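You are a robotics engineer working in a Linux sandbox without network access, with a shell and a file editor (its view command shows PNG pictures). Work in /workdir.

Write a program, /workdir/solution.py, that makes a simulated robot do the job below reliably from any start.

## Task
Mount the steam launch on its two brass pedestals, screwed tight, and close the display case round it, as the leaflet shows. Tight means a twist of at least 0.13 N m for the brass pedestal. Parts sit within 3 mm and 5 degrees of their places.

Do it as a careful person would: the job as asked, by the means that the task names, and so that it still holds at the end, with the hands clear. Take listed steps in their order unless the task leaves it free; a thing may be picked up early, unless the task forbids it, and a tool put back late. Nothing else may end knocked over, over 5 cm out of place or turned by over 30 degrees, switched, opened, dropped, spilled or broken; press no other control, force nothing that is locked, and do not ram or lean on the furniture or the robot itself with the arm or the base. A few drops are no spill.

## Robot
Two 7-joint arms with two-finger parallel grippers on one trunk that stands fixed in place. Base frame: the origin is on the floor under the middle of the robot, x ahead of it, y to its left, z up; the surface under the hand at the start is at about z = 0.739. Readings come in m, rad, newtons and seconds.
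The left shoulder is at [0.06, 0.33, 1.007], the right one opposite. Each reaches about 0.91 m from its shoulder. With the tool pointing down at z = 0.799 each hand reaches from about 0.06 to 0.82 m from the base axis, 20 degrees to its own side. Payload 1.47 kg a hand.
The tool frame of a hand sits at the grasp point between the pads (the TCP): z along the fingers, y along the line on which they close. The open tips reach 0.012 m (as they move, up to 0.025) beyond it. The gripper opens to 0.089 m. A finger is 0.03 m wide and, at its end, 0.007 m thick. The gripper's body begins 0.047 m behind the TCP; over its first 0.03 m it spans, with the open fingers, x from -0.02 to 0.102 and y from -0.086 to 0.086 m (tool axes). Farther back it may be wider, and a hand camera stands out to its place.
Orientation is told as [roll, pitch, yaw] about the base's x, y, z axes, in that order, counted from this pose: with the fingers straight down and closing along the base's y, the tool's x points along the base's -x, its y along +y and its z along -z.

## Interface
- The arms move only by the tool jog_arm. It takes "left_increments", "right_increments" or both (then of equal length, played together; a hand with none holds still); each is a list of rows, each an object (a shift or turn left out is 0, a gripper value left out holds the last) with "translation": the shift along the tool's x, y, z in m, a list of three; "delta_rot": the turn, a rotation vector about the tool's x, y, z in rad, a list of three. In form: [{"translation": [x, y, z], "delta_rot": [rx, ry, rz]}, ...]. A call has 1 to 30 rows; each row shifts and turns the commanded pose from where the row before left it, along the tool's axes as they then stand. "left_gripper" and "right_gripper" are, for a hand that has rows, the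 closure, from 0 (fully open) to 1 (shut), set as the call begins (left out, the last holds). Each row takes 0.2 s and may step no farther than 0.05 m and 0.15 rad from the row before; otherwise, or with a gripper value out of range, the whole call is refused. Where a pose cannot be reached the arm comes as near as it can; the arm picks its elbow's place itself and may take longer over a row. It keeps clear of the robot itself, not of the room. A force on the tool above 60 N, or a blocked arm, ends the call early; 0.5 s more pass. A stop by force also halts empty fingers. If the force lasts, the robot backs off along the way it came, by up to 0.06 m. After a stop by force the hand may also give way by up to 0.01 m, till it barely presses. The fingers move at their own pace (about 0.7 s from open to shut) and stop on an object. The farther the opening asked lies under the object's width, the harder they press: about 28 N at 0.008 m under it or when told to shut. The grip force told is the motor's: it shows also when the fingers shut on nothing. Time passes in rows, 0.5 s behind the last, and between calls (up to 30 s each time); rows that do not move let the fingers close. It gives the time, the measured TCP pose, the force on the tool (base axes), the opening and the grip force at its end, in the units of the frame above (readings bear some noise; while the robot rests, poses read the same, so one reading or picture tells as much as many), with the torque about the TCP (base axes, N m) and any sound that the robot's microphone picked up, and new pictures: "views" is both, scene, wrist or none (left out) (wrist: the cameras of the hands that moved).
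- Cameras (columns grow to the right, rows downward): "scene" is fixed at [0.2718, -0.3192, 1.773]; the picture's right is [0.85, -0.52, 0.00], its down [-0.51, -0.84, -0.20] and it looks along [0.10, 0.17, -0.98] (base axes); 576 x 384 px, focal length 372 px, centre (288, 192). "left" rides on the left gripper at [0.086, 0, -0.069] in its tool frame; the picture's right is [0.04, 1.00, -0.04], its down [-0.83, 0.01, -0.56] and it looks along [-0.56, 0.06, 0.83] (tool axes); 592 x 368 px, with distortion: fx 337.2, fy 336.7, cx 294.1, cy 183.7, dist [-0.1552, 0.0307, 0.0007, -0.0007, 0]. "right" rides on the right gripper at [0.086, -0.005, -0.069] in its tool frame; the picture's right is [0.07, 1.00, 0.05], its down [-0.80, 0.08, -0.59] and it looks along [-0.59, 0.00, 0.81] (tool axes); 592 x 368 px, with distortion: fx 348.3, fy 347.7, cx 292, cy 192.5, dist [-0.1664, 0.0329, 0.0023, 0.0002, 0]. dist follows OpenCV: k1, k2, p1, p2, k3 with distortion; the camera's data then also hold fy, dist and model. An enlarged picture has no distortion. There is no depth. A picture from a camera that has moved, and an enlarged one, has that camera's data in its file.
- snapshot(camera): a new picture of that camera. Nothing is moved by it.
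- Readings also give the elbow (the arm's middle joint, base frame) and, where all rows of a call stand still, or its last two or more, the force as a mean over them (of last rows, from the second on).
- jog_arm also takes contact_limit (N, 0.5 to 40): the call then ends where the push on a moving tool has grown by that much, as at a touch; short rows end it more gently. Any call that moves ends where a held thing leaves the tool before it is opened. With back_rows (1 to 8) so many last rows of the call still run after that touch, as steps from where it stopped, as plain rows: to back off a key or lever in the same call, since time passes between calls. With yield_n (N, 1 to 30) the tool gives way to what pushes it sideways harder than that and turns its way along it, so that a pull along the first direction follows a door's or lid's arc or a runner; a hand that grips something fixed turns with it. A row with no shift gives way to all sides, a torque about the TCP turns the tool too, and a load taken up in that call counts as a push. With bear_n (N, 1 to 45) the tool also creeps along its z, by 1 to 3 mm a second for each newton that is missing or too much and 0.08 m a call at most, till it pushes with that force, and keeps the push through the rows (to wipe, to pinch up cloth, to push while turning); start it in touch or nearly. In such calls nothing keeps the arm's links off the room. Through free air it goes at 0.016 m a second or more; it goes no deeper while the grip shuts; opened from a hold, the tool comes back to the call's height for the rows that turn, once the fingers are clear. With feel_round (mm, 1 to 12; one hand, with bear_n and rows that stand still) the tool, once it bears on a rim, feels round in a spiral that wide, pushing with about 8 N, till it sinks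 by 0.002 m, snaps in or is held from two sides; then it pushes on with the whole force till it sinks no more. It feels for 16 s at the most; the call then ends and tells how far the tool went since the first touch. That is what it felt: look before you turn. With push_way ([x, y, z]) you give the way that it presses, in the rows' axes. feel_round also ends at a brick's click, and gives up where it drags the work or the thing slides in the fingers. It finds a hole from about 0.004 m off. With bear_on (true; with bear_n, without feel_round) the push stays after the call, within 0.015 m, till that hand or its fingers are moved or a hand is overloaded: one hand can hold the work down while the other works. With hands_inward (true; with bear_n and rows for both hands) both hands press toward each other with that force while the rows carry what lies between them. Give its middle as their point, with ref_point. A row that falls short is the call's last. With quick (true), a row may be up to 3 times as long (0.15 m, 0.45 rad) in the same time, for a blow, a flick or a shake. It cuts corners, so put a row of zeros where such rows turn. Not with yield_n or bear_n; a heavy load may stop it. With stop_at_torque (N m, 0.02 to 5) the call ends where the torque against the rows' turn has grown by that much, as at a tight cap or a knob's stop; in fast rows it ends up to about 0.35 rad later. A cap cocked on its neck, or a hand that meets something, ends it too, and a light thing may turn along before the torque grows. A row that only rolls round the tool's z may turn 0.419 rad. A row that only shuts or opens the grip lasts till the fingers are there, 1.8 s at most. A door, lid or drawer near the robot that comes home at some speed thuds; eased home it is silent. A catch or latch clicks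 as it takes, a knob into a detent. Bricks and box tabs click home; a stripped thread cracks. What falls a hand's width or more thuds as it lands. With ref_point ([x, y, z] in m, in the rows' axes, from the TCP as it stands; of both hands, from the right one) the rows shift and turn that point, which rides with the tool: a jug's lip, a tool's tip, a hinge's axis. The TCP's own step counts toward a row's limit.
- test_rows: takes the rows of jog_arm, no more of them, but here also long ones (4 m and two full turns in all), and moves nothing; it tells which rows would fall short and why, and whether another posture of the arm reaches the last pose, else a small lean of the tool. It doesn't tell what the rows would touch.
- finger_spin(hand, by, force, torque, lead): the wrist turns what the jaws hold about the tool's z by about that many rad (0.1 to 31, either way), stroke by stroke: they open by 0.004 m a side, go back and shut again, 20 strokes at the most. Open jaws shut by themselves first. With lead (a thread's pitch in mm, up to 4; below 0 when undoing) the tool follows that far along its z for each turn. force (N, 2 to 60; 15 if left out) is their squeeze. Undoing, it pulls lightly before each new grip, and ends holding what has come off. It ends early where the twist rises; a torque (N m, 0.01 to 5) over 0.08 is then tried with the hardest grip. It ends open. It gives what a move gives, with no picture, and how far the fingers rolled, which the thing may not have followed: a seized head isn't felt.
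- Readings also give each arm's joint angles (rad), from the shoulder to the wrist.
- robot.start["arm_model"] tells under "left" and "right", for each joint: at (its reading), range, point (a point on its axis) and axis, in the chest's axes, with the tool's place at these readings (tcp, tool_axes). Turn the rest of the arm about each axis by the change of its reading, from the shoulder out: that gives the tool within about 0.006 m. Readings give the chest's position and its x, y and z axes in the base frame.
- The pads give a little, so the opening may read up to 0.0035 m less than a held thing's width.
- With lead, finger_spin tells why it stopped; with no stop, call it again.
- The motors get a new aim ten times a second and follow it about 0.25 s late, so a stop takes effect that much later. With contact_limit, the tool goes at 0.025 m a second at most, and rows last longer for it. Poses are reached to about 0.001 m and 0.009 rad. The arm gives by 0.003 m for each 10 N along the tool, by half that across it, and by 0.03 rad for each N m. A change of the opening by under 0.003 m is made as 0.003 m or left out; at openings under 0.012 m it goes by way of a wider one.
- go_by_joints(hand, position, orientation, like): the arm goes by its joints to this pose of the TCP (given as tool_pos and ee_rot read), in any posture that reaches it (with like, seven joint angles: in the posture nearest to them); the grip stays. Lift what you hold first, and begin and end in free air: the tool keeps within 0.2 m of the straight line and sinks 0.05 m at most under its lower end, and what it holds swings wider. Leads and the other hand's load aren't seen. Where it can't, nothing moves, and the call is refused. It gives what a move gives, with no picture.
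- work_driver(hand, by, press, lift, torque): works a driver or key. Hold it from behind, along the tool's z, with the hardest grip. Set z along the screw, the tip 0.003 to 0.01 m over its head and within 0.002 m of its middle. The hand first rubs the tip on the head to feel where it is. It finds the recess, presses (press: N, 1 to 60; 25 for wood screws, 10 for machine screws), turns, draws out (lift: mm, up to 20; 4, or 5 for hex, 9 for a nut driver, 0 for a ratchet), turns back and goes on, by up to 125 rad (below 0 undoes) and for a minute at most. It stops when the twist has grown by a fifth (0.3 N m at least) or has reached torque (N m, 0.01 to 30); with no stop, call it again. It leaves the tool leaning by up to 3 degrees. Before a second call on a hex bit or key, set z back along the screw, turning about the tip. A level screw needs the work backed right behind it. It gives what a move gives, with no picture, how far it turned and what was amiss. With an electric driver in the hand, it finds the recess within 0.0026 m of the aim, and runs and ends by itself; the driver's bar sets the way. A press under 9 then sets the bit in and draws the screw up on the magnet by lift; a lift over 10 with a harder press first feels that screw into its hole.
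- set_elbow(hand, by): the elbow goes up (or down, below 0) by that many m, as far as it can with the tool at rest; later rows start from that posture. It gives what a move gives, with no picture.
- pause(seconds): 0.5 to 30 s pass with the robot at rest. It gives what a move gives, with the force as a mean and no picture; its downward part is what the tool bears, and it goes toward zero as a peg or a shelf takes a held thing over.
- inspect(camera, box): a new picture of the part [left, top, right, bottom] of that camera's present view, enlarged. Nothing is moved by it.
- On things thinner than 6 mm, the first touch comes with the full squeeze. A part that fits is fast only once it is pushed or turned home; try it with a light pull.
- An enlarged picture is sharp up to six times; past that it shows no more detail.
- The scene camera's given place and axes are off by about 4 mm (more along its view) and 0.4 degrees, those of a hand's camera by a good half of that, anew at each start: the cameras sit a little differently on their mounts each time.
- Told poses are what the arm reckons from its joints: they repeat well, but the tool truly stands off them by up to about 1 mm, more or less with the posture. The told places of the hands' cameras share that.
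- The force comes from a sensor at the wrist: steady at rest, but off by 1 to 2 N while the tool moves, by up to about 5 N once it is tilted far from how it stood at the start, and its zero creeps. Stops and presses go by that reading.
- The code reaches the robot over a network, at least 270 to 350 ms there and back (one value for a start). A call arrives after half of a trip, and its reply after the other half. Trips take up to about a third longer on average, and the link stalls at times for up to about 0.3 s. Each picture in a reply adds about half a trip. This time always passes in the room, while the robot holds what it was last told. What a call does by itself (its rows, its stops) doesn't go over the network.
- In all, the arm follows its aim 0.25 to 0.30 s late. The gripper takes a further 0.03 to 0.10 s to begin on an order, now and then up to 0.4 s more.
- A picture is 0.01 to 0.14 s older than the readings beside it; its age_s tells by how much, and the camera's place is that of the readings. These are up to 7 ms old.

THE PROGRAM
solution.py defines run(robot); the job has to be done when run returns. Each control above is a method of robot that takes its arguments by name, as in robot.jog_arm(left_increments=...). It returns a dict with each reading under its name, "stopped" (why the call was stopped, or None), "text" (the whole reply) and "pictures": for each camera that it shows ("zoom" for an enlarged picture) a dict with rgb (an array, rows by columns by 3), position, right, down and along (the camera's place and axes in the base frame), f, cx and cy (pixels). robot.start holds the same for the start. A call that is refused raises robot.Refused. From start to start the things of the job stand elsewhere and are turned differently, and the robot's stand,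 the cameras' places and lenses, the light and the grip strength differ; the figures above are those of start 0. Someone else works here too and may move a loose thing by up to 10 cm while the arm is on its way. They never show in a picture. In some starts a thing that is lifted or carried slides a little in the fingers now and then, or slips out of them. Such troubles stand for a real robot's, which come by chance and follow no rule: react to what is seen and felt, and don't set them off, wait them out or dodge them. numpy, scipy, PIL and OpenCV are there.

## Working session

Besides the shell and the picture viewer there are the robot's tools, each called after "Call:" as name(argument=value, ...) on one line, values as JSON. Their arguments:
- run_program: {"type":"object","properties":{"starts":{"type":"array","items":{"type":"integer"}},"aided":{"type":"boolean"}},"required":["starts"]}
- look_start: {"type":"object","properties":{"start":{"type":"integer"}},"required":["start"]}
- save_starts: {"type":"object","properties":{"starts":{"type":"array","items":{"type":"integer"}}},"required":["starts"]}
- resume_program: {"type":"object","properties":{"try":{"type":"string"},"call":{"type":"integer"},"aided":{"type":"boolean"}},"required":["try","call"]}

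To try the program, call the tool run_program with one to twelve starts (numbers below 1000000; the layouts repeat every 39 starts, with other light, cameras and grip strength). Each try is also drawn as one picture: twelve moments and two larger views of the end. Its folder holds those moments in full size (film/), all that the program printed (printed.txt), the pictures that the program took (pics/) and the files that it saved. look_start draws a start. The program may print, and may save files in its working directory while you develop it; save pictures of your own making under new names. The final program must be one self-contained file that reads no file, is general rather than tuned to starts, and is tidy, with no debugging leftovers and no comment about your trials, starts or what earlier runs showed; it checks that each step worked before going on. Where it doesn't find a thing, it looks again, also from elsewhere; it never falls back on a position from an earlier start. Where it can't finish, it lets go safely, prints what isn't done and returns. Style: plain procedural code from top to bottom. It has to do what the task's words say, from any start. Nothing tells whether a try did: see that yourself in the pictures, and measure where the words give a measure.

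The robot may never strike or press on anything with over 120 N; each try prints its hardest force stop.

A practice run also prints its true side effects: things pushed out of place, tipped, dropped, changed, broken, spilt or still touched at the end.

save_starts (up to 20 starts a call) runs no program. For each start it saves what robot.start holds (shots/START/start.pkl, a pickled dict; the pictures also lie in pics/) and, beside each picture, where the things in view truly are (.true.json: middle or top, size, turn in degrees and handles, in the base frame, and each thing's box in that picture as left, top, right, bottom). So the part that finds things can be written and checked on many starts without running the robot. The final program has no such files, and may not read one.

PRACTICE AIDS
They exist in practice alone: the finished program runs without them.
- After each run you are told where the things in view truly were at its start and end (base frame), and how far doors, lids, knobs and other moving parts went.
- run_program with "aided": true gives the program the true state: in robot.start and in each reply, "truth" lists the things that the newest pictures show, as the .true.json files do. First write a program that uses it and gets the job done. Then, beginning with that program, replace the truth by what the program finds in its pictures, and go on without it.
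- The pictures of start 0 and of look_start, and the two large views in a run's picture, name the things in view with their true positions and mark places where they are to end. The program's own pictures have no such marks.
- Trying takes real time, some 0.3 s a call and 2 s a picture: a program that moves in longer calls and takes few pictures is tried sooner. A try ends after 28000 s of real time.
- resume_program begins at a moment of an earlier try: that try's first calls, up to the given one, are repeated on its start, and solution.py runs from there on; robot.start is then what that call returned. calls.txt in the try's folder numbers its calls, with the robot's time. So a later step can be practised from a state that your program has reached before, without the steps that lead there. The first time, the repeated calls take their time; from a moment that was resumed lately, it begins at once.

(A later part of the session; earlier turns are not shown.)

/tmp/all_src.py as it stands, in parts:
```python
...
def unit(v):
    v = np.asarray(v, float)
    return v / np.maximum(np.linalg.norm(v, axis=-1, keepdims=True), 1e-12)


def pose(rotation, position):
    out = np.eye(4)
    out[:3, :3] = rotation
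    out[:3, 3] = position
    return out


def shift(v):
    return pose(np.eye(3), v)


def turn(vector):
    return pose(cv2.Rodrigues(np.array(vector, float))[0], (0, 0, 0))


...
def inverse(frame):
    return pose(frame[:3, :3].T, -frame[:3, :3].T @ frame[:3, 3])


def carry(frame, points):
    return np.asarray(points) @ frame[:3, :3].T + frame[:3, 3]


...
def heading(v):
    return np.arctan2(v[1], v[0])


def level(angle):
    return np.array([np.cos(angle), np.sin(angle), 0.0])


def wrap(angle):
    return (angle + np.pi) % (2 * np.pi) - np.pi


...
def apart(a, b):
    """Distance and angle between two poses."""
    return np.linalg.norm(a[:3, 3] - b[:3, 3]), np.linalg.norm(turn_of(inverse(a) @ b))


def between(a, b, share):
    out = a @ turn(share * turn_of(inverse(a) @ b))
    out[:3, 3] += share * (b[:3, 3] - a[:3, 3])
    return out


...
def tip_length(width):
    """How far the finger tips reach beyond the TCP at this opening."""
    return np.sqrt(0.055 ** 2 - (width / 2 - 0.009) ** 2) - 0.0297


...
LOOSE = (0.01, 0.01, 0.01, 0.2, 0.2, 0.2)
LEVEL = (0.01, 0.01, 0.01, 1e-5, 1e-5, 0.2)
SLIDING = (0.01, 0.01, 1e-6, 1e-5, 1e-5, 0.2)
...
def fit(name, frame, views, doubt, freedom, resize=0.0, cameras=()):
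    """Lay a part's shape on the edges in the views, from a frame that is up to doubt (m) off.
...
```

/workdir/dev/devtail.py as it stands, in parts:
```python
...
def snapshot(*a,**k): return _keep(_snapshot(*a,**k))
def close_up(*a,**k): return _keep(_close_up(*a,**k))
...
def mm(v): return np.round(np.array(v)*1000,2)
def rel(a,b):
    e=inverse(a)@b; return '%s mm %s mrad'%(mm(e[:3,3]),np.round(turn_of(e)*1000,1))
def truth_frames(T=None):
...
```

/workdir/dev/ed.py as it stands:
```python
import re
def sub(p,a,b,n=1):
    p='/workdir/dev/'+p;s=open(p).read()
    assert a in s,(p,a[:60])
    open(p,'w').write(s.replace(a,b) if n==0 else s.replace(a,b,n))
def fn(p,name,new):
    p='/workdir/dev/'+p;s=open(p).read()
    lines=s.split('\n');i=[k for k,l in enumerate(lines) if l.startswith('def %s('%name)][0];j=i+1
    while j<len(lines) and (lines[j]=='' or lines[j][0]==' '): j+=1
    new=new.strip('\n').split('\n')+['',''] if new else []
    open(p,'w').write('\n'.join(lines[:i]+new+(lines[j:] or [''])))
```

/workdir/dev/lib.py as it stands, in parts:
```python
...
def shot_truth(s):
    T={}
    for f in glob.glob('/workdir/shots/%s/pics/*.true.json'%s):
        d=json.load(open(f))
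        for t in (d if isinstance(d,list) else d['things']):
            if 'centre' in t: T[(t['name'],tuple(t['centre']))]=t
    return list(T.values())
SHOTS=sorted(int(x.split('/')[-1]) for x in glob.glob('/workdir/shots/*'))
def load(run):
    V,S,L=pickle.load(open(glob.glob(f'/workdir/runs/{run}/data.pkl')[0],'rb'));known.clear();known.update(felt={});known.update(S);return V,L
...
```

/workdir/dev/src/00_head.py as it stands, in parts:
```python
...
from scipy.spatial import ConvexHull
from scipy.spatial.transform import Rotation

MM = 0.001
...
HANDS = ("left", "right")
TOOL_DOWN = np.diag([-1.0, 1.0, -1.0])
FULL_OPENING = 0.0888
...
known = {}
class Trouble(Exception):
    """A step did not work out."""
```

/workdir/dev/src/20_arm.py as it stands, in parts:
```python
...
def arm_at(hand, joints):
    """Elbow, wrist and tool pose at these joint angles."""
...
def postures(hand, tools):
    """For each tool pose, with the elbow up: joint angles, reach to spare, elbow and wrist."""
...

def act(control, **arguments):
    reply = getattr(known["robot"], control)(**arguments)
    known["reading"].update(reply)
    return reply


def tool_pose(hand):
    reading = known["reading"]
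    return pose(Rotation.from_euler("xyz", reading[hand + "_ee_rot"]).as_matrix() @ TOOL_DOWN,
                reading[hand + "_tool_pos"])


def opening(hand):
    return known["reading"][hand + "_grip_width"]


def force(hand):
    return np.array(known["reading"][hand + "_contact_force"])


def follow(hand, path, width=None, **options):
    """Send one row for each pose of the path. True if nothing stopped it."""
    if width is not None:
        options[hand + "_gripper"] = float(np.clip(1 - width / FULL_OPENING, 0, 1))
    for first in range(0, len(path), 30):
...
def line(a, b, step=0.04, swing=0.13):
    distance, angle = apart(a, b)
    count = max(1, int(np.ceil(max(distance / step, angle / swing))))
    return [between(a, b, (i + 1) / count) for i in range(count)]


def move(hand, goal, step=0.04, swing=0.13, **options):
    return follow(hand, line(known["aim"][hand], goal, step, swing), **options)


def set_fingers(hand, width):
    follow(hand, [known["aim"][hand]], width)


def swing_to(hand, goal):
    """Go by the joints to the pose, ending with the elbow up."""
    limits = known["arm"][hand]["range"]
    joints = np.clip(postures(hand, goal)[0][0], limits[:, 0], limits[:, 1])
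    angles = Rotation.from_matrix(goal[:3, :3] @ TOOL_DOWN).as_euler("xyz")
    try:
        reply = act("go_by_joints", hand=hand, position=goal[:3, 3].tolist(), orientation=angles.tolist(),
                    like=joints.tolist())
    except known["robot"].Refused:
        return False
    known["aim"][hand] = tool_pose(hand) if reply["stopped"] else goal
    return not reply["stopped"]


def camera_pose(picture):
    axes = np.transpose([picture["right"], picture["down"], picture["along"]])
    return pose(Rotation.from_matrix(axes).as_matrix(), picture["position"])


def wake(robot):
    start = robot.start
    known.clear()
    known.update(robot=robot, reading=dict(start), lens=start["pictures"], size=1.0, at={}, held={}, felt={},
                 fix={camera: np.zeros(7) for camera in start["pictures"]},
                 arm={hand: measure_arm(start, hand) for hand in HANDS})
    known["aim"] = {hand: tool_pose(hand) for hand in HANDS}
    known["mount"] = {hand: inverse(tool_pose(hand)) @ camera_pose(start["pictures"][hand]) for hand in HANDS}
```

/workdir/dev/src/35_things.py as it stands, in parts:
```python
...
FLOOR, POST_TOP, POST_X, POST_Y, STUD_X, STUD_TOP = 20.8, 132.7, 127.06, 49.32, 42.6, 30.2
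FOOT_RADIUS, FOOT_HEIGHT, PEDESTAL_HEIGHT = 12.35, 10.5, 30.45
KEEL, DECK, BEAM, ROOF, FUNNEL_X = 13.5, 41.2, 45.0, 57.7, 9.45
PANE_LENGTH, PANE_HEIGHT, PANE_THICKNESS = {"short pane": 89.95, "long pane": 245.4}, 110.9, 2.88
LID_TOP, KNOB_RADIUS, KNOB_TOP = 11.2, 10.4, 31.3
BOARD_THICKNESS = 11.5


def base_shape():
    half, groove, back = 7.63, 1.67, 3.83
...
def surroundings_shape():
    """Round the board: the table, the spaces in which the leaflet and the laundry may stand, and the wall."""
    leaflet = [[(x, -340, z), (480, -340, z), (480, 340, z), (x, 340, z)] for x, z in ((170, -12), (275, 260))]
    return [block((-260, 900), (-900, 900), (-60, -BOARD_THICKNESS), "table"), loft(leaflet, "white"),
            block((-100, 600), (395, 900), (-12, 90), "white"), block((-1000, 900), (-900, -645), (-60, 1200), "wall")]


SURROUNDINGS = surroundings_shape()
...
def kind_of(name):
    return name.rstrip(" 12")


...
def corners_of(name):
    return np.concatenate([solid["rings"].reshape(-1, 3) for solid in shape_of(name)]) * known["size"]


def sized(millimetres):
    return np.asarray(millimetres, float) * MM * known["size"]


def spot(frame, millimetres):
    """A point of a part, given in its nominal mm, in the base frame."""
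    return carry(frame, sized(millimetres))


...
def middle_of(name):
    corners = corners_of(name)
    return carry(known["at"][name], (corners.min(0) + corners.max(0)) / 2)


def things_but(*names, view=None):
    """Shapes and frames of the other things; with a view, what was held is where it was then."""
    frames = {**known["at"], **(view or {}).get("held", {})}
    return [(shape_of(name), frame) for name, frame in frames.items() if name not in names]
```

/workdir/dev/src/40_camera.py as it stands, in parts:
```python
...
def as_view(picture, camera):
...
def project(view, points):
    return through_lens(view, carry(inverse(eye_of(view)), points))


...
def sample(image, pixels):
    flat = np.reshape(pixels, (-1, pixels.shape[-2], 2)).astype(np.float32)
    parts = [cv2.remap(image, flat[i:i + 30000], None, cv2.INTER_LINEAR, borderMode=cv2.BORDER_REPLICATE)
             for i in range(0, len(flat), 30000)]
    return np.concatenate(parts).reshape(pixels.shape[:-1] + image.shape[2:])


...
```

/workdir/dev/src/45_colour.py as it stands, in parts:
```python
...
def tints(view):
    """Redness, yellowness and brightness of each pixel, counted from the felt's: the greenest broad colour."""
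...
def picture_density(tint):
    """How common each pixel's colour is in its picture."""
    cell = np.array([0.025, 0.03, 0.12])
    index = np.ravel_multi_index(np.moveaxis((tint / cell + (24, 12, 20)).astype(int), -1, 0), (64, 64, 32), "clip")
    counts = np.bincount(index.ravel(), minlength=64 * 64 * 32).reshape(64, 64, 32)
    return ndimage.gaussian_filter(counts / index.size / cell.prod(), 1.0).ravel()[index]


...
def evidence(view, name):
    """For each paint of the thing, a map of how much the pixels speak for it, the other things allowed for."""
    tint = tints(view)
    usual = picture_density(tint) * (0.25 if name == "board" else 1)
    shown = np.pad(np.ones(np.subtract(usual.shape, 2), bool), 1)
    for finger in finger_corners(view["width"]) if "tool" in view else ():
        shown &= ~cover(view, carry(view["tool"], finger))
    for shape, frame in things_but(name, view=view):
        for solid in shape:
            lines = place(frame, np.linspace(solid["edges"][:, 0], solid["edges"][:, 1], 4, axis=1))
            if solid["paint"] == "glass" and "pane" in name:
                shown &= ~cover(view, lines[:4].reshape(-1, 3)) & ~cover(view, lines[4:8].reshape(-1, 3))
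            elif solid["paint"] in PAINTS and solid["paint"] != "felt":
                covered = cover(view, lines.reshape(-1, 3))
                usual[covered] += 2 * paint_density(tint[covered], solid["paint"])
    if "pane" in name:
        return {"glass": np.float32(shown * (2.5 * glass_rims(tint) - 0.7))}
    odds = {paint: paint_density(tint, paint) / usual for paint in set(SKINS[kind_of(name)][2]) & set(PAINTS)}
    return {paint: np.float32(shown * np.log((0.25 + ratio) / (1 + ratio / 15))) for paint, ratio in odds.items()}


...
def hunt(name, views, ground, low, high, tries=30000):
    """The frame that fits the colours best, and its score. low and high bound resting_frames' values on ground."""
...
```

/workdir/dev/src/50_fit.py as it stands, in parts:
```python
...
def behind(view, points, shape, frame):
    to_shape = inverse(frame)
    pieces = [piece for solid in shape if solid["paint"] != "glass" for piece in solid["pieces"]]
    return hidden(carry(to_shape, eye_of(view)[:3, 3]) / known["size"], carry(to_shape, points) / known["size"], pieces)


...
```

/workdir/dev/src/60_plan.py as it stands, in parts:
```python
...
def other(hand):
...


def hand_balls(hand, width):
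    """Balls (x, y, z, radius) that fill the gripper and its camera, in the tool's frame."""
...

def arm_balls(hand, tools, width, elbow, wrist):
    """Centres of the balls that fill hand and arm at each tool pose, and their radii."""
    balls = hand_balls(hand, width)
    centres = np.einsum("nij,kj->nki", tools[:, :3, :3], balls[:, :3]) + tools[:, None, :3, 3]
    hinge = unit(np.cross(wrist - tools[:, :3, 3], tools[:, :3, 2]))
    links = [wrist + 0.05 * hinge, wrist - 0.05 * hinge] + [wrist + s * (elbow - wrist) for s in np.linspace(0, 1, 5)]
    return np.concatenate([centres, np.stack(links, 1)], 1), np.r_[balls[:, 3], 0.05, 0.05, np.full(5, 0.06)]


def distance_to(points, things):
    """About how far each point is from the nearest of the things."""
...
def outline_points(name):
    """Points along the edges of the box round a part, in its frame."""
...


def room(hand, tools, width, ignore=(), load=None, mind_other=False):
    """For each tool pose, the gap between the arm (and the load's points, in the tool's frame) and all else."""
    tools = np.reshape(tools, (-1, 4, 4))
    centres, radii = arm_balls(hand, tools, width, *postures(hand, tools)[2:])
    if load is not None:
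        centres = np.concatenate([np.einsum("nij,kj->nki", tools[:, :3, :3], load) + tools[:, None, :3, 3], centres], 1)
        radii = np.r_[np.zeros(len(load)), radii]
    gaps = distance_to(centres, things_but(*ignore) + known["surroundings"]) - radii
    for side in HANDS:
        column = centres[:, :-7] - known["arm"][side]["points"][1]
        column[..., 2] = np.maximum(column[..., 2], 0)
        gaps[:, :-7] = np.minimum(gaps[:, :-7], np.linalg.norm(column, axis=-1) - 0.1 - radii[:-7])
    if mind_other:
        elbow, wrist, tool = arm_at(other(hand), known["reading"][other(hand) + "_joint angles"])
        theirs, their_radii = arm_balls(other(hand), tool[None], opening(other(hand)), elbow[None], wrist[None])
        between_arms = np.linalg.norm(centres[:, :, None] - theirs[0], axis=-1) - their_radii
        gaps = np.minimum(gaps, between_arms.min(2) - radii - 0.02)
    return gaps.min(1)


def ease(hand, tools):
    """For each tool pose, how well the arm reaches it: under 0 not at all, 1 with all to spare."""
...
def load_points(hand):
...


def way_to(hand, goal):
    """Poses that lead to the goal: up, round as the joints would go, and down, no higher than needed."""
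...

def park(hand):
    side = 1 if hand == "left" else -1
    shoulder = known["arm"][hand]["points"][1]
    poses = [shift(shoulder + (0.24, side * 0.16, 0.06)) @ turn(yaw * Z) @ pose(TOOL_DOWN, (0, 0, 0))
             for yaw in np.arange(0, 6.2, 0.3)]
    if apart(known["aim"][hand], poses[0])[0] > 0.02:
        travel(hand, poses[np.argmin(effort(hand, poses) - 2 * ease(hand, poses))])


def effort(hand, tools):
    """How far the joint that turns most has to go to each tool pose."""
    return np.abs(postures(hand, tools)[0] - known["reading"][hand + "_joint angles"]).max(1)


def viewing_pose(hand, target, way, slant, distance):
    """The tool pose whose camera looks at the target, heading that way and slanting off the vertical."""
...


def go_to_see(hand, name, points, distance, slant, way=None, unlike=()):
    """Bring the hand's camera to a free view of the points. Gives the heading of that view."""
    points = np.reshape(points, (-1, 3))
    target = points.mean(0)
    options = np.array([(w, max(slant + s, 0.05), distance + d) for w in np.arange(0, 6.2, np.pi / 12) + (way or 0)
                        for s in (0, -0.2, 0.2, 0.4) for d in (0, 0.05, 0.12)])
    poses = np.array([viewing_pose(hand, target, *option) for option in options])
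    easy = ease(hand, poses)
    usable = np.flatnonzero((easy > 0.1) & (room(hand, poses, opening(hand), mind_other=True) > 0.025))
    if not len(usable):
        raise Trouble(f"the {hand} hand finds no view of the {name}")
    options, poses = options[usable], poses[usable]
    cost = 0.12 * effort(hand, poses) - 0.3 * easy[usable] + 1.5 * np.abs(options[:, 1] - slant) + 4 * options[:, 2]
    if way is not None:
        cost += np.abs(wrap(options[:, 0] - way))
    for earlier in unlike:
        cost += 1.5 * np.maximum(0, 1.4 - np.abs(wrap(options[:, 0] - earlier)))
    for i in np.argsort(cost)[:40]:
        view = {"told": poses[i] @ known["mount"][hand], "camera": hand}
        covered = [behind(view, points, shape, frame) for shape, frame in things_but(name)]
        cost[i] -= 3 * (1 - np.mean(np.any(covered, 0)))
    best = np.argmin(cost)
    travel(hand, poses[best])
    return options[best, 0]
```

```bash
cd /workdir/dev; python3 - <<'EOF'
from ed import *
sub('src/45_colour.py','picture_density(tint) * (0.25 if name == "board" else 1)','picture_density(tint) if name == "launch" else np.sqrt(0.3 * picture_density(tint))')
fn('src/20_arm.py','act','''
def act(control, **arguments):
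    reply = getattr(known["robot"], control)(**arguments)
    known["reading"].update(reply)
    for hand, (name, grip) in known["held"].items():
        known["at"][name] = tool_pose(hand) @ grip
    return reply
''')
fn('src/20_arm.py','force','''
def force(hand):
    return np.array(known["reading"][hand + "_contact_force"])


def twist(hand):
    return known["reading"][hand + "_wrist_torque"][2]
''')
fn('src/20_arm.py','move','''
def move(hand, goal, step=0.04, swing=0.13, **options):
    return follow(hand, line(known["aim"][hand], goal, step, swing), **options)


def raised(frame, height):
    return shift(height * Z) @ frame


def lift(hand, height, step=0.012):
    return move(hand, raised(known["aim"][hand], height), step)


def lower(hand, depth, limit, step=0.005):
    """Go straight down by the depth or till the push grows by the limit (N). True if it went all the way."""
    goal = raised(known["aim"][hand], -depth)
    if move(hand, goal, step, contact_limit=limit):
        return True
    if "row's line" in known["reading"]["text"]:
        known["aim"][hand] = raised(goal, tool_pose(hand)[2, 3] - goal[2, 3])
    return False


def press(hand, newtons, idle, most=0.012):
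    """Push down till the upward force is that much over its idle reading."""
    floor = known["aim"][hand][2, 3] - most
    while (missing := newtons - force(hand)[2] + idle) > 0 and known["aim"][hand][2, 3] > floor:
        if not lift(hand, -np.clip(0.4 * missing, 1.2, 3) * MM, 0.0015):
            raise Trouble(f"the {hand} hand could not press on")
''')
fn('src/20_arm.py','set_fingers','''
def set_fingers(hand, width):
    follow(hand, [known["aim"][hand]] * 2, width)
''')
fn('src/60_plan.py','raised','')
fn('src/60_plan.py','arm_balls','''
def arm_balls(hand, tools, width, elbow, wrist):
    """Centres of the balls that fill hand and arm at each tool pose, and their radii."""
    balls = hand_balls(hand, width)
    centres = np.einsum("nij,kj->nki", tools[:, :3, :3], balls[:, :3]) + tools[:, None, :3, 3]
    hinge = unit(np.cross(wrist - tools[:, :3, 3], tools[:, :3, 2]))
    crank = elbow + 0.075 * unit(np.cross(wrist - elbow, Z))
    links = [wrist + 0.05 * hinge, wrist - 0.05 * hinge, crank, *np.linspace(wrist, elbow, 5)]
    return np.concatenate([centres, np.stack(links, 1)], 1), np.r_[balls[:, 3], 0.05, 0.05, np.full(6, 0.06)]
''')
fn('src/60_plan.py','room','''
def room(hand, tools, width, ignore=(), load=None, mind_other=False):
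    """For each tool pose, the gap between the arm (and the load's points, in the tool's frame) and all else."""
    tools = np.reshape(tools, (-1, 4, 4))
    centres, radii = arm_balls(hand, tools, width, *postures(hand, tools)[2:])
    if load is not None:
        centres = np.concatenate([np.einsum("nij,kj->nki", tools[:, :3, :3], load) + tools[:, None, :3, 3], centres], 1)
        radii = np.r_[np.zeros(len(load)), radii]
    things = things_but(*ignore, *known["held"].get(hand, ())[:1]) + [(SURROUNDINGS, known["at"]["board"])]
    gaps = distance_to(centres, things) - radii
    for side in HANDS:
        column = centres[:, :-8] - known["arm"][side]["points"][1]
        column[..., 2] = np.maximum(column[..., 2], 0)
        gaps[:, :-8] = np.minimum(gaps[:, :-8], np.linalg.norm(column, axis=-1) - 0.1 - radii[:-8])
    if mind_other:
        elbow, wrist, tool = arm_at(other(hand), known["reading"][other(hand) + "_joint angles"])
        theirs, their_radii = arm_balls(other(hand), tool[None], opening(other(hand)), elbow[None], wrist[None])
        between_arms = cdist(centres.reshape(-1, 3), theirs[0]) - their_radii
        gaps = np.minimum(gaps, between_arms.min(1).reshape(gaps.shape) - radii - 0.02)
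    return gaps.min(1)
''')
sub('src/00_head.py','from scipy.spatial.transform','from scipy.spatial.distance import cdist\nfrom scipy.spatial.transform')
fn('src/60_plan.py','travel','''
def raise_elbow(hand, slack):
    wanted = postures(hand, tool_pose(hand))[2][0]
    if np.linalg.norm(wanted - known["reading"][hand + "_elbow"]) > slack:
        act("set_elbow", hand=hand, by=0.2)
        print("   elbow", hand, mm(wanted - known["reading"][hand + "_elbow"]), known["reading"]["time_s"])  # DEV


def travel(hand, goal, width=None):
    """Go to the goal through free air, keeping the elbow up and off the wall."""
    path = way_to(hand, goal) + [goal]
    shoulder = carry(inverse(known["at"]["board"]), known["arm"][hand]["points"][1])
    slack = np.clip(shoulder[1] + WALL - 0.19, 0.035, 0.12)
    for part in np.array_split(path, len(path) // (12 if slack < 0.1 else 30) + 1):
        if not follow(hand, part, width):
            raise Trouble(f"the {hand} hand was stopped on its way")
        raise_elbow(hand, slack)
    distance, angle = apart(goal, tool_pose(hand))
    if distance > 1.0 * MM or angle > 0.01:
        known["aim"][hand] = tool_pose(hand)
        move(hand, goal)
    else:
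        known["aim"][hand] = between(goal, tool_pose(hand), 0.3)
''')
fn('src/60_plan.py','park','''
def park(hand):
    """Put the hand aside, as far out as the room allows."""
    if known["parked"].get(hand) is not known["aim"][hand]:
        side = 1 if hand == "left" else -1
        options = np.array([(out, yaw) for out in np.arange(-0.3, 0.8, 0.1) for yaw in np.arange(0, 6.2, 0.3)])
        poses = [shift(known["arm"][hand]["points"][1] + 0.31 * level(side * out) + 0.06 * Z) @ turn(yaw * Z)
                 @ pose(TOOL_DOWN, (0, 0, 0)) for out, yaw in options]
        merit = (options[:, 0] + 2 * ease(hand, poses) - 0.3 * effort(hand, poses)
                 + 100 * np.minimum(room(hand, poses, FULL_OPENING), 0.05))
        travel(hand, poses[np.argmax(merit)])
        known["parked"][hand] = known["aim"][hand]
''')
fn('src/60_plan.py','go_to_see','''
def go_to_see(hand, name, points, distance, slant, way=None, unlike=()):
    """Bring the hand's camera to a free view of the points. Gives the heading of that view."""
    if other(hand) not in known["held"]:
        park(other(hand))
    points = np.reshape(points, (-1, 3))
    target, width = points.mean(0), None if hand in known["held"] else FULL_OPENING
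    options = np.array([(w, max(slant + s, 0.05), distance + d) for w in np.arange(0, 6.2, np.pi / 12) + (way or 0)
                        for s in (0, -0.2, 0.2, 0.4) for d in (0, 0.05, 0.12, 0.2)])
    poses = np.array([viewing_pose(hand, target, *option) for option in options])
    easy = ease(hand, poses)
    free = room(hand, poses, width or opening(hand), load=load_points(hand), mind_other=True) > 0.025
    usable = np.flatnonzero((easy > 0.1) & free)
    if not len(usable):
        raise Trouble(f"the {hand} hand finds no view of the {name}")
    options, poses = options[usable], poses[usable]
    cost = 0.12 * effort(hand, poses) - 0.3 * easy[usable] + 1.5 * np.abs(options[:, 1] - slant) + 4 * options[:, 2]
    if way is not None:
        cost += np.abs(wrap(options[:, 0] - way))
    for earlier in unlike:
        cost += 1.5 * np.maximum(0, 1.4 - np.abs(wrap(options[:, 0] - earlier)))
    for i in np.argsort(cost)[:40]:
        view = {"told": poses[i] @ known["mount"][hand], "camera": hand}
        covered = [behind(view, points, *thing) for thing in things_but(name, *known["held"].get(hand, ())[:1])]
        cost[i] -= 3 * (1 - np.mean(np.any(covered, 0)))
    best = np.argmin(cost)
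    travel(hand, poses[best], width)
    return options[best, 0]
''')
sub('src/20_arm.py','felt={},','felt={}, parked={},')
sub('src/20_arm.py','size=1.0,','size=1.01,')
sub('src/35_things.py','BOARD_THICKNESS = 11.5','BOARD_THICKNESS = 11.5\nRACK = {"long pane 1": (20, 282, 3.7), "long pane 2": (20, 316.5, 3.7),\n        "short pane 1": (85.5, 202.5, 3.7), "short pane 2": (85.5, 236.5, 3.7)}\nWALL = 0.66')
sub('src/35_things.py','(-900, -645)','(-900, -630)')
EOF
cat > src/70_find.py <<'EOF'
# ---------------------------------------------------------------- finding the parts

def hunt_on_board(name, views, near=None, reach=1.0):
    """Hunt for a part as it may rest on or beside the board, within reach of a point."""
    board = known["at"]["board"]
    x, y, _ = (0, 0, 0) if near is None else carry(inverse(board), near)
    roll = {"base": 0, "lid": 0, "launch": 1.75, "pedestal": 1.85}.get(kind_of(name), 0.12)
    sunk, above = (-0.014, 0.012) if roll > 1 else (-0.002, 0.006)
    yaw = 0.5 if "pane" in name else 3.5
    low = (max(x - reach, -0.23), max(y - reach, -0.5), sunk, -yaw, -roll)
    high = (min(x + reach, 0.22), min(y + reach, 0.42), above, yaw, roll)
    frame, score = hunt(name, views, board, low, high, 4000 if reach < 0.05 else 30000 if roll else 8000)
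    print("   hunt", name, round(score, 2), mm(carry(inverse(board), frame[:3, 3])).round(), frame[2, 2].round(2))  # DEV
    return frame, score


def look_round(hand, name, points, distance, slants, margin):
    ways, views = [], []
    for slant in slants:
        ways.append(go_to_see(hand, name, points, distance, slant, unlike=ways))
        views.append(close_up(hand, points, margin))
    return views


def nearer_hand(point):
    return "left" if point[1] > 0 else "right"


def find_board():
    """Look down from in front of both shoulders and find the board. Gives the pictures."""
    height = known["lens"]["left"]["position"][2] * 0 + 0.751
    views = [as_view(known["lens"][camera], camera) for camera in known["lens"]]
    bounds = (0.35, -0.25, 0.739, -0.4, 0), (0.65, 0.3, 0.739, 0.4, 0)
    known["at"]["board"] = shift((0.45, 0.1, height))
    for hand, side in zip(HANDS, (1, -1)):
        raise_elbow(hand, 0.03)
        travel(hand, viewing_pose(hand, np.array([0.54, side * 0.26, height]), np.pi, 0.15, 0.46), FULL_OPENING)
        views.append(snapshot(hand))
    board, score = hunt("board", views, np.eye(4), *bounds, 4000)
    known["at"]["board"], support = fit("board", board, views[-2:], 0.012, LEVEL, 0.03)
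    print("board", score, support, known["size"])  # DEV
    return views[-2:]


def survey():
    """Find all parts roughly."""
    views = find_board()
    for hand, side in zip(HANDS, (1, -1)):
        board = known["at"]["board"]
        go_to_see(hand, "board", spot(board, (-70, side * 130, 0)), 0.42, 0.2, way=heading(-board[:3, 0]))
        views.append(snapshot(hand))
    known["at"]["board"] = board = fit("board", board, views, 0.008, LEVEL, 0.03)[0]
    for name in ("base", "lid", "launch", "pedestal 1", "pedestal 2"):
        known["at"][name] = hunt_on_board(name, views)[0]
    known["at"]["base"] = fit("base", known["at"]["base"], views, 0.006, LEVEL, 0.02)[0]
    known["at"].update({name: board @ shift(sized(slot)) for name, slot in RACK.items()})
    return views


def calibrate(hand):
    """Measure the base closely and by touch, and with it the parts' size and the hand's camera."""
    base = known["at"]["base"]
    views = look_round(hand, "base", carry(base, outline_points("base")), 0.36, (0.4,), 0.005)
    for end in (1, -1):
        tops = spot(base, [(end * POST_X, side * POST_Y, POST_TOP) for side in (-1, 1)])
        views += look_round(hand, "base", tops, 0.17, (0.7, 0.3), 0.015)
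    base, support = fit("base", base, views, 0.005, LEVEL, 0.02, [hand])
    print("calib", hand, round(support, 2), known["size"], mm(known["fix"][hand]), rel(known["at"]["base"], base))  # DEV
    if support < 0.7:
        raise Trouble("the base is not where it was")
    known["at"]["base"] = base
    tools = [tips_at(spot(base, (0, 0, FLOOR + 5)), -Z, level(yaw), 0) for yaw in np.arange(0, 6.2, 0.3)]
    tool = tools[np.argmax(merit_of(hand, tools, 0.04) - 0.05 * effort(hand, tools))]
    travel(hand, raised(tool, 0.12), 0)
    move(hand, raised(tool, 0.02))
    idle = force(hand)[2]
    lower(hand, 0.035, 2.5, 0.003)
    press(hand, 2.5, idle, 0.006)
    error = carry(tool_pose(hand), tip_length(0) * Z)[2] - spot(base, (0, 0, FLOOR))[2]
    lift(hand, 0.13, 0.03)
    known["at"]["base"], support = fit("base", raised(base, error), views, 0.002, SLIDING, 0.02, [hand])
    print("touch", mm(error), round(support, 2), known["size"], mm(known["fix"][hand]))  # DEV
    known["calibrated"].add(hand)
    return views


def find_plate(hand):
    """Turn the base's frame so that the name plate lies on its -y side."""
    base = known["at"]["base"]
    if base[0, 1] < 0:
        base = base @ turn(np.pi * Z)
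    plate, wood = (spot(base, [(i * x, -61, z) for x in xs for i in (-1, 1) for z in (13, 15, 17)])
                   for xs in (range(2, 36, 3), range(60, 110, 4)))
    go_to_see(hand, "", plate - 0.003 * base[:3, 1], 0.22, 0.8, way=heading(base[:3, 1]))
    view = close_up(hand, wood)
    redness = tints(view)[..., 0]
    contrast = np.median(sample(redness, project(view, wood))) - np.median(sample(redness, project(view, plate)))
    print("plate", contrast)  # DEV
    known["at"]["base"] = base if contrast > 0.12 else base @ turn(np.pi * Z)


def find_panes():
    board, views = known["at"]["board"], []
    for way, slant in ((0.6, 0.4), (1.57, 0.5), (2.6, 0.4)):
        go_to_see("left", "", spot(board, (20, 250, 70)), 0.3, slant, way=way + heading(board[:3, 0]))
        views.append(snapshot("left"))
    for name in RACK:
        del known["at"][name]
    for name in RACK:
        frame = hunt_on_board(name, views, spot(board, (40, 250, 0)), 0.13)[0]
        known["at"][name], support = fit(name, frame, views, 0.0015, LOOSE)
        print("  ", name, round(support, 2))  # DEV


def measure(hand, name):
    """Look at a loose part from two sides. True if it is near where it was thought to be."""
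    kind = kind_of(name)
    distance = {"pedestal": 0.17, "launch": 0.24}.get(kind, 0.3)
    views = look_round(hand, name, carry(known["at"][name], outline_points(name)), distance, (0.3, 0.6), 0.02)
    frame = known["at"][name] if "pane" in name else hunt_on_board(name, views, middle_of(name), 0.025)[0]
    spins = (0, 0.17, 0.35) if kind == "pedestal" else (0,)
    doubt = 0.004 if kind in ("launch", "lid") else 0.0015
    frame, support = max((fit(name, frame @ turn(spin * Z), views, doubt, LOOSE) for spin in spins), key=lambda f: f[1])
    print("measure", name, round(support, 2), err(name, frame))  # DEV
    if support > 0.58:
        known["at"][name] = frame
    return support > 0.58


def find(hand, name):
    """Measure a loose part, searching ever wider if it is no longer where it was."""
    for reach in (0.15, 1.0, 1.0):
        if measure(hand, name):
            return
        board = known["at"]["board"]
        spots = [middle_of(name)] if reach < 1 else spot(board, [(-30, -200, 0), (-30, 200, 0)])
        views = [view for point in spots
                 for view in look_round(hand if reach < 1 else nearer_hand(point), name, point, 0.4, (0.15, 0.3), 0.3)]
        known["at"][name] = hunt_on_board(name, views, middle_of(name), reach)[0]
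    raise Trouble(f"the {name} is not to be found")


def glance(hand, name, freedom, doubt=0.002, least=0.55):
    """From where the hand is, check and correct a part's frame. False if the part isn't there."""
    view = close_up(hand, carry(known["at"][name], outline_points(name)))
    frame, support = fit(name, known["at"][name], [view], doubt, freedom)
    print("   glance", name, round(support, 2), rel(known["at"][name], frame))  # DEV
    if support > least:
        known["at"][name] = frame
    return support > least


EOF
cat > src/65_grips.py <<'EOF'
# ---------------------------------------------------------------- choosing grips

def tips_at(point, along, across, width):
    """The tool pose with the finger tips at the point, pointing along and closing across."""
    return pose(np.transpose([np.cross(across, along), across, along]), point - tip_length(width) * along)


def both_ways(point, along, across, width, play, cost):
    """A grip in a part's frame, with the camera on either side."""
    return [{"tool": tips_at(point, along, side * across, width), "width": width, "open": width + play, "cost": cost}
            for side in (-1, 1)]


def foot_width():
    return sized(2 * FOOT_RADIUS * np.cos(np.pi / 12))


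def foot_grips():
    """On the flats of an upright pedestal's foot, from above."""
    return [grip for flat in np.arange(6) * np.pi / 6
            for grip in both_ways(3 * MM * Z, -Z, level(flat), foot_width(), 0.011, 0)]


def side_grips(frame):
    """On the flats of a lying pedestal's foot, leaning toward its top."""
    flat = np.round(heading(frame[2, :3]) * 6 / np.pi) * np.pi / 6
    up, grips = level(flat), []
    for lean in (0.35, 0.17, 0, -0.17):
        back, edge = np.cos(lean) * up + np.sin(lean) * Z, np.cos(lean) * Z - np.sin(lean) * up
        tips = (2.8 * MM - foot_width() / 2 + 0.015 * abs(np.sin(lean))) * up + (0.015 * edge[2] - 0.5 * MM) * Z
        grips += both_ways(tips, -back, np.cross(Z, up), foot_width(), 0.011, 0)
    return grips


def launch_grips():
    """Across the hull from above, or over the ends of the cabin's roof from any side."""
    grips = [grip for x in (-3, -18, 12) for pitch in (0, -0.25, 0.25, -0.5, 0.5) for grip in
             both_ways(sized((x, 0, DECK)) + 0.014 * (along := np.sin(pitch) * X - np.cos(pitch) * Z), along, Y,
                       sized(BEAM), 0.014, abs(x + 3) / 60 + abs(pitch))]
    for roll in np.radians(np.arange(-60, 61, 10)):
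        back, edge = np.sin(roll) * Y + np.cos(roll) * Z, np.cos(roll) * Y - np.sin(roll) * Z
        slope = np.tan(abs(roll) + 1e-6)
        corner = (sized((-39.8, 0, 48.1)) + 2 * MM * Z
                  + np.sign(roll) * np.clip(3.7 * (1 / slope - slope), -3, 15) * MM * Y)
        grips += both_ways(corner - np.sign(roll) * 0.015 * edge, -back, X, sized(49), 0.008, 1 + abs(roll))
    return grips


def pane_grips(name):
    """On the top edge; off the middle and leaning in the pane's plane if the reach asks for it."""
    half = sized(PANE_LENGTH[kind_of(name)] / 2)
    return [grip for share in (0, -0.3, 0.3, -0.6, 0.6) for lean in (0, -0.25, 0.25, -0.5, 0.5, -0.75, 0.75) for grip in
            both_ways(sized(PANE_HEIGHT) * Z + share * half * X + 0.028 * (along := np.sin(lean) * X - np.cos(lean) * Z),
                      along, Y, sized(PANE_THICKNESS), 0.013, 12 * abs(share * half) + abs(lean))]


def knob_grips():
    grips = []
    for yaw in np.arange(12) * np.pi / 12:
        for lean in (0, -0.25, 0.25, -0.5, 0.5):
            along = np.sin(lean) * level(yaw) - np.cos(lean) * Z
            grips += both_ways(sized(26.2) * Z + (0.009 - 0.005 * abs(lean)) * along, along, level(yaw + np.pi / 2),
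                               sized(2 * KNOB_RADIUS), 0.014, 1.5 * abs(lean) + 0.3 * abs(np.cos(yaw)))
    return grips


def merit_of(hand, tools, width, ignore=(), rise=0.05):
    """How good it is to come down from the rise to each tool pose: 0 at best, under -50 if it can't be done."""
    tools = np.reshape(tools, (-1, 4, 4))
    easy = np.minimum(ease(hand, tools), ease(hand, raised(tools, rise)))
    merit = np.full(len(tools), -100.0)
    if np.any(reached := easy > 0):
        tools, easy = tools[reached], easy[reached]
        gap = np.min([room(hand, raised(tools, height), width, ignore) for height in (0, 0.015, 0.04, 0.07)], 0)
        wide = room(hand, raised(tools, 0.008), width, ignore)
        merit[reached] = np.where(gap > 0.5 * MM, 100 * np.minimum(wide - 0.01, 0) - 2 * (1 - easy) ** 3, -100)
    return merit


def plan_carry(name, grips, goals, hands=HANDS, rise=0.05, costs=0):
    """The best hand, grip and goal for taking the part to one of the goals; None if there is no way."""
    plans = []
    tools = np.array([grip["tool"] for grip in grips])
    widths = np.array([grip["open"] for grip in grips])
    for hand in hands:
        for width in np.unique(widths):
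            chosen = np.flatnonzero(widths == width)
            taking = merit_of(hand, known["at"][name] @ tools[chosen], width, [name])
            taking -= [grips[i]["cost"] + 0.3 * (hand not in known["calibrated"]) for i in chosen]
            chosen, taking = chosen[taking > -50], taking[taking > -50]
            if len(chosen):
                placing = merit_of(hand, np.array(goals)[:, None] @ tools[chosen], width, [name], rise)
                total = placing.reshape(len(goals), -1) + taking - np.reshape(costs, (-1, 1))
                goal, grip = np.unravel_index(np.argmax(total), total.shape)
                plans.append((total.max(), hand, grips[chosen[grip]], goal))
    plans = [plan for plan in plans if plan[0] > -50]
    print("   plan", name, [(round(p[0], 2), p[1], round(p[2]["cost"], 2), int(p[3])) for p in plans])  # DEV
    return max(plans, key=lambda plan: plan[0])[1:] if plans else None


EOF
python3 - <<'EOF'
from ed import *
sub('src/20_arm.py','parked={},','parked={},\n                 calibrated=set(),')
EOF
cat >> devtail.py <<'EOF'
def err(n,F):
    T=known['reading'].get('truth')
    if not T: return ''
    c=corners_of(n);m=(c.min(0)+c.max(0))/2
    d=[carry(F,m)-carry(G,m) for k,G in truth_frames([t for t in T if 'centre' in t and 'yaw' in t]).items() if kind_of(k)==kind_of(n)]
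    return 'err %s'%mm(min(d,key=np.linalg.norm)).round(1) if d else ''
EOF
cat > t3.py <<'EOF'
from lib import *
import builtins,sys
for s in SHOTS[int(sys.argv[1])::2]:
    if s>38 and s!=53: continue
    st=pickle.load(open(f'/workdir/shots/{s}/start.pkl','rb'))
    class R: start=st
    wake(R);T=shot_truth(s);known['at']=truth_frames(T);known['size']=[t for t in T if 'base' in t['name']][0]['size'][0]/.288
    known['calibrated']=set(HANDS);B=known['at']['base'];o=[]
    def print(*a): o.append('%s %s'%(a[1][:2]+a[1][-1],' '.join('%s%.1f'%(p[1][0],-p[0]) for p in sorted(a[2])[::-1][:1]) or 'NONE'))
    if 'launch' in known['at']:
      if known['at']['launch'][2,2]>.9: plan_carry('launch',launch_grips(),[B@shift(sized((0,0,37.7)))])
      known['at']['launch']=B@shift(sized((0,0,37.7)))
    for k,c in(('short pane',(POST_X,0,FLOOR)),('long pane',(0,POST_Y,FLOOR))):
        for i in(1,2):
            n='%s %d'%(k,i)
            if n not in known['at']: continue
            G=[B@turn(i*np.pi*Z)@shift(sized(c))@turn((j+.5*(k[0]=='s'))*np.pi*Z) for j in(0,1)]
            plan_carry(n,pane_grips(n),G,rise=.125);known['at'][n]=G[0]
    if 'lid' in known['at']: plan_carry('lid',knob_grips(),[B@turn(j*np.pi*Z)@shift(sized((0,0,POST_TOP))) for j in(0,1)],rise=.02)
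    builtins.print(s,' | '.join(o),flush=True)
EOF
export OMP_NUM_THREADS=1; time (python3 t3.py 0 & python3 t3.py 1; wait)
```

```text
Traceback (most recent call last):
Traceback (most recent call last):
  File "/workdir/dev/t3.py", line 1, in <module>
    from lib import *
  File "/workdir/dev/lib.py", line 4, in <module>
    exec(compile(src,'/tmp/all_src.py','exec'))
         ~~~~~~~^^^^^^^^^^^^^^^^^^^^^^^^^^^^^^
  File "/tmp/all_src.py", line 1050
    both_ways(sized((x, 0, DECK)) + 0.014 * (along := np.sin(pitch) * X - np.cos(pitch) * Z), along, Y,
                                             ^^^^^^^^^^^^^^^^^^^^^^^^^^^^^^^^^^^^^^^^^^^^^^
SyntaxError: assignment expression cannot be used in a comprehension iterable expression
  File "/workdir/dev/t3.py", line 1, in <module>
    from lib import *
  File "/workdir/dev/lib.py", line 4, in <module>
    exec(compile(src,'/tmp/all_src.py','exec'))
         ~~~~~~~^^^^^^^^^^^^^^^^^^^^^^^^^^^^^^
  File "/tmp/all_src.py", line 1050
    both_ways(sized((x, 0, DECK)) + 0.014 * (along := np.sin(pitch) * X - np.cos(pitch) * Z), along, Y,
                                             ^^^^^^^^^^^^^^^^^^^^^^^^^^^^^^^^^^^^^^^^^^^^^^
SyntaxError: assignment expression cannot be used in a comprehension iterable expression

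real	0m0.062s
user	0m0.103s
sys	0m0.017s
```

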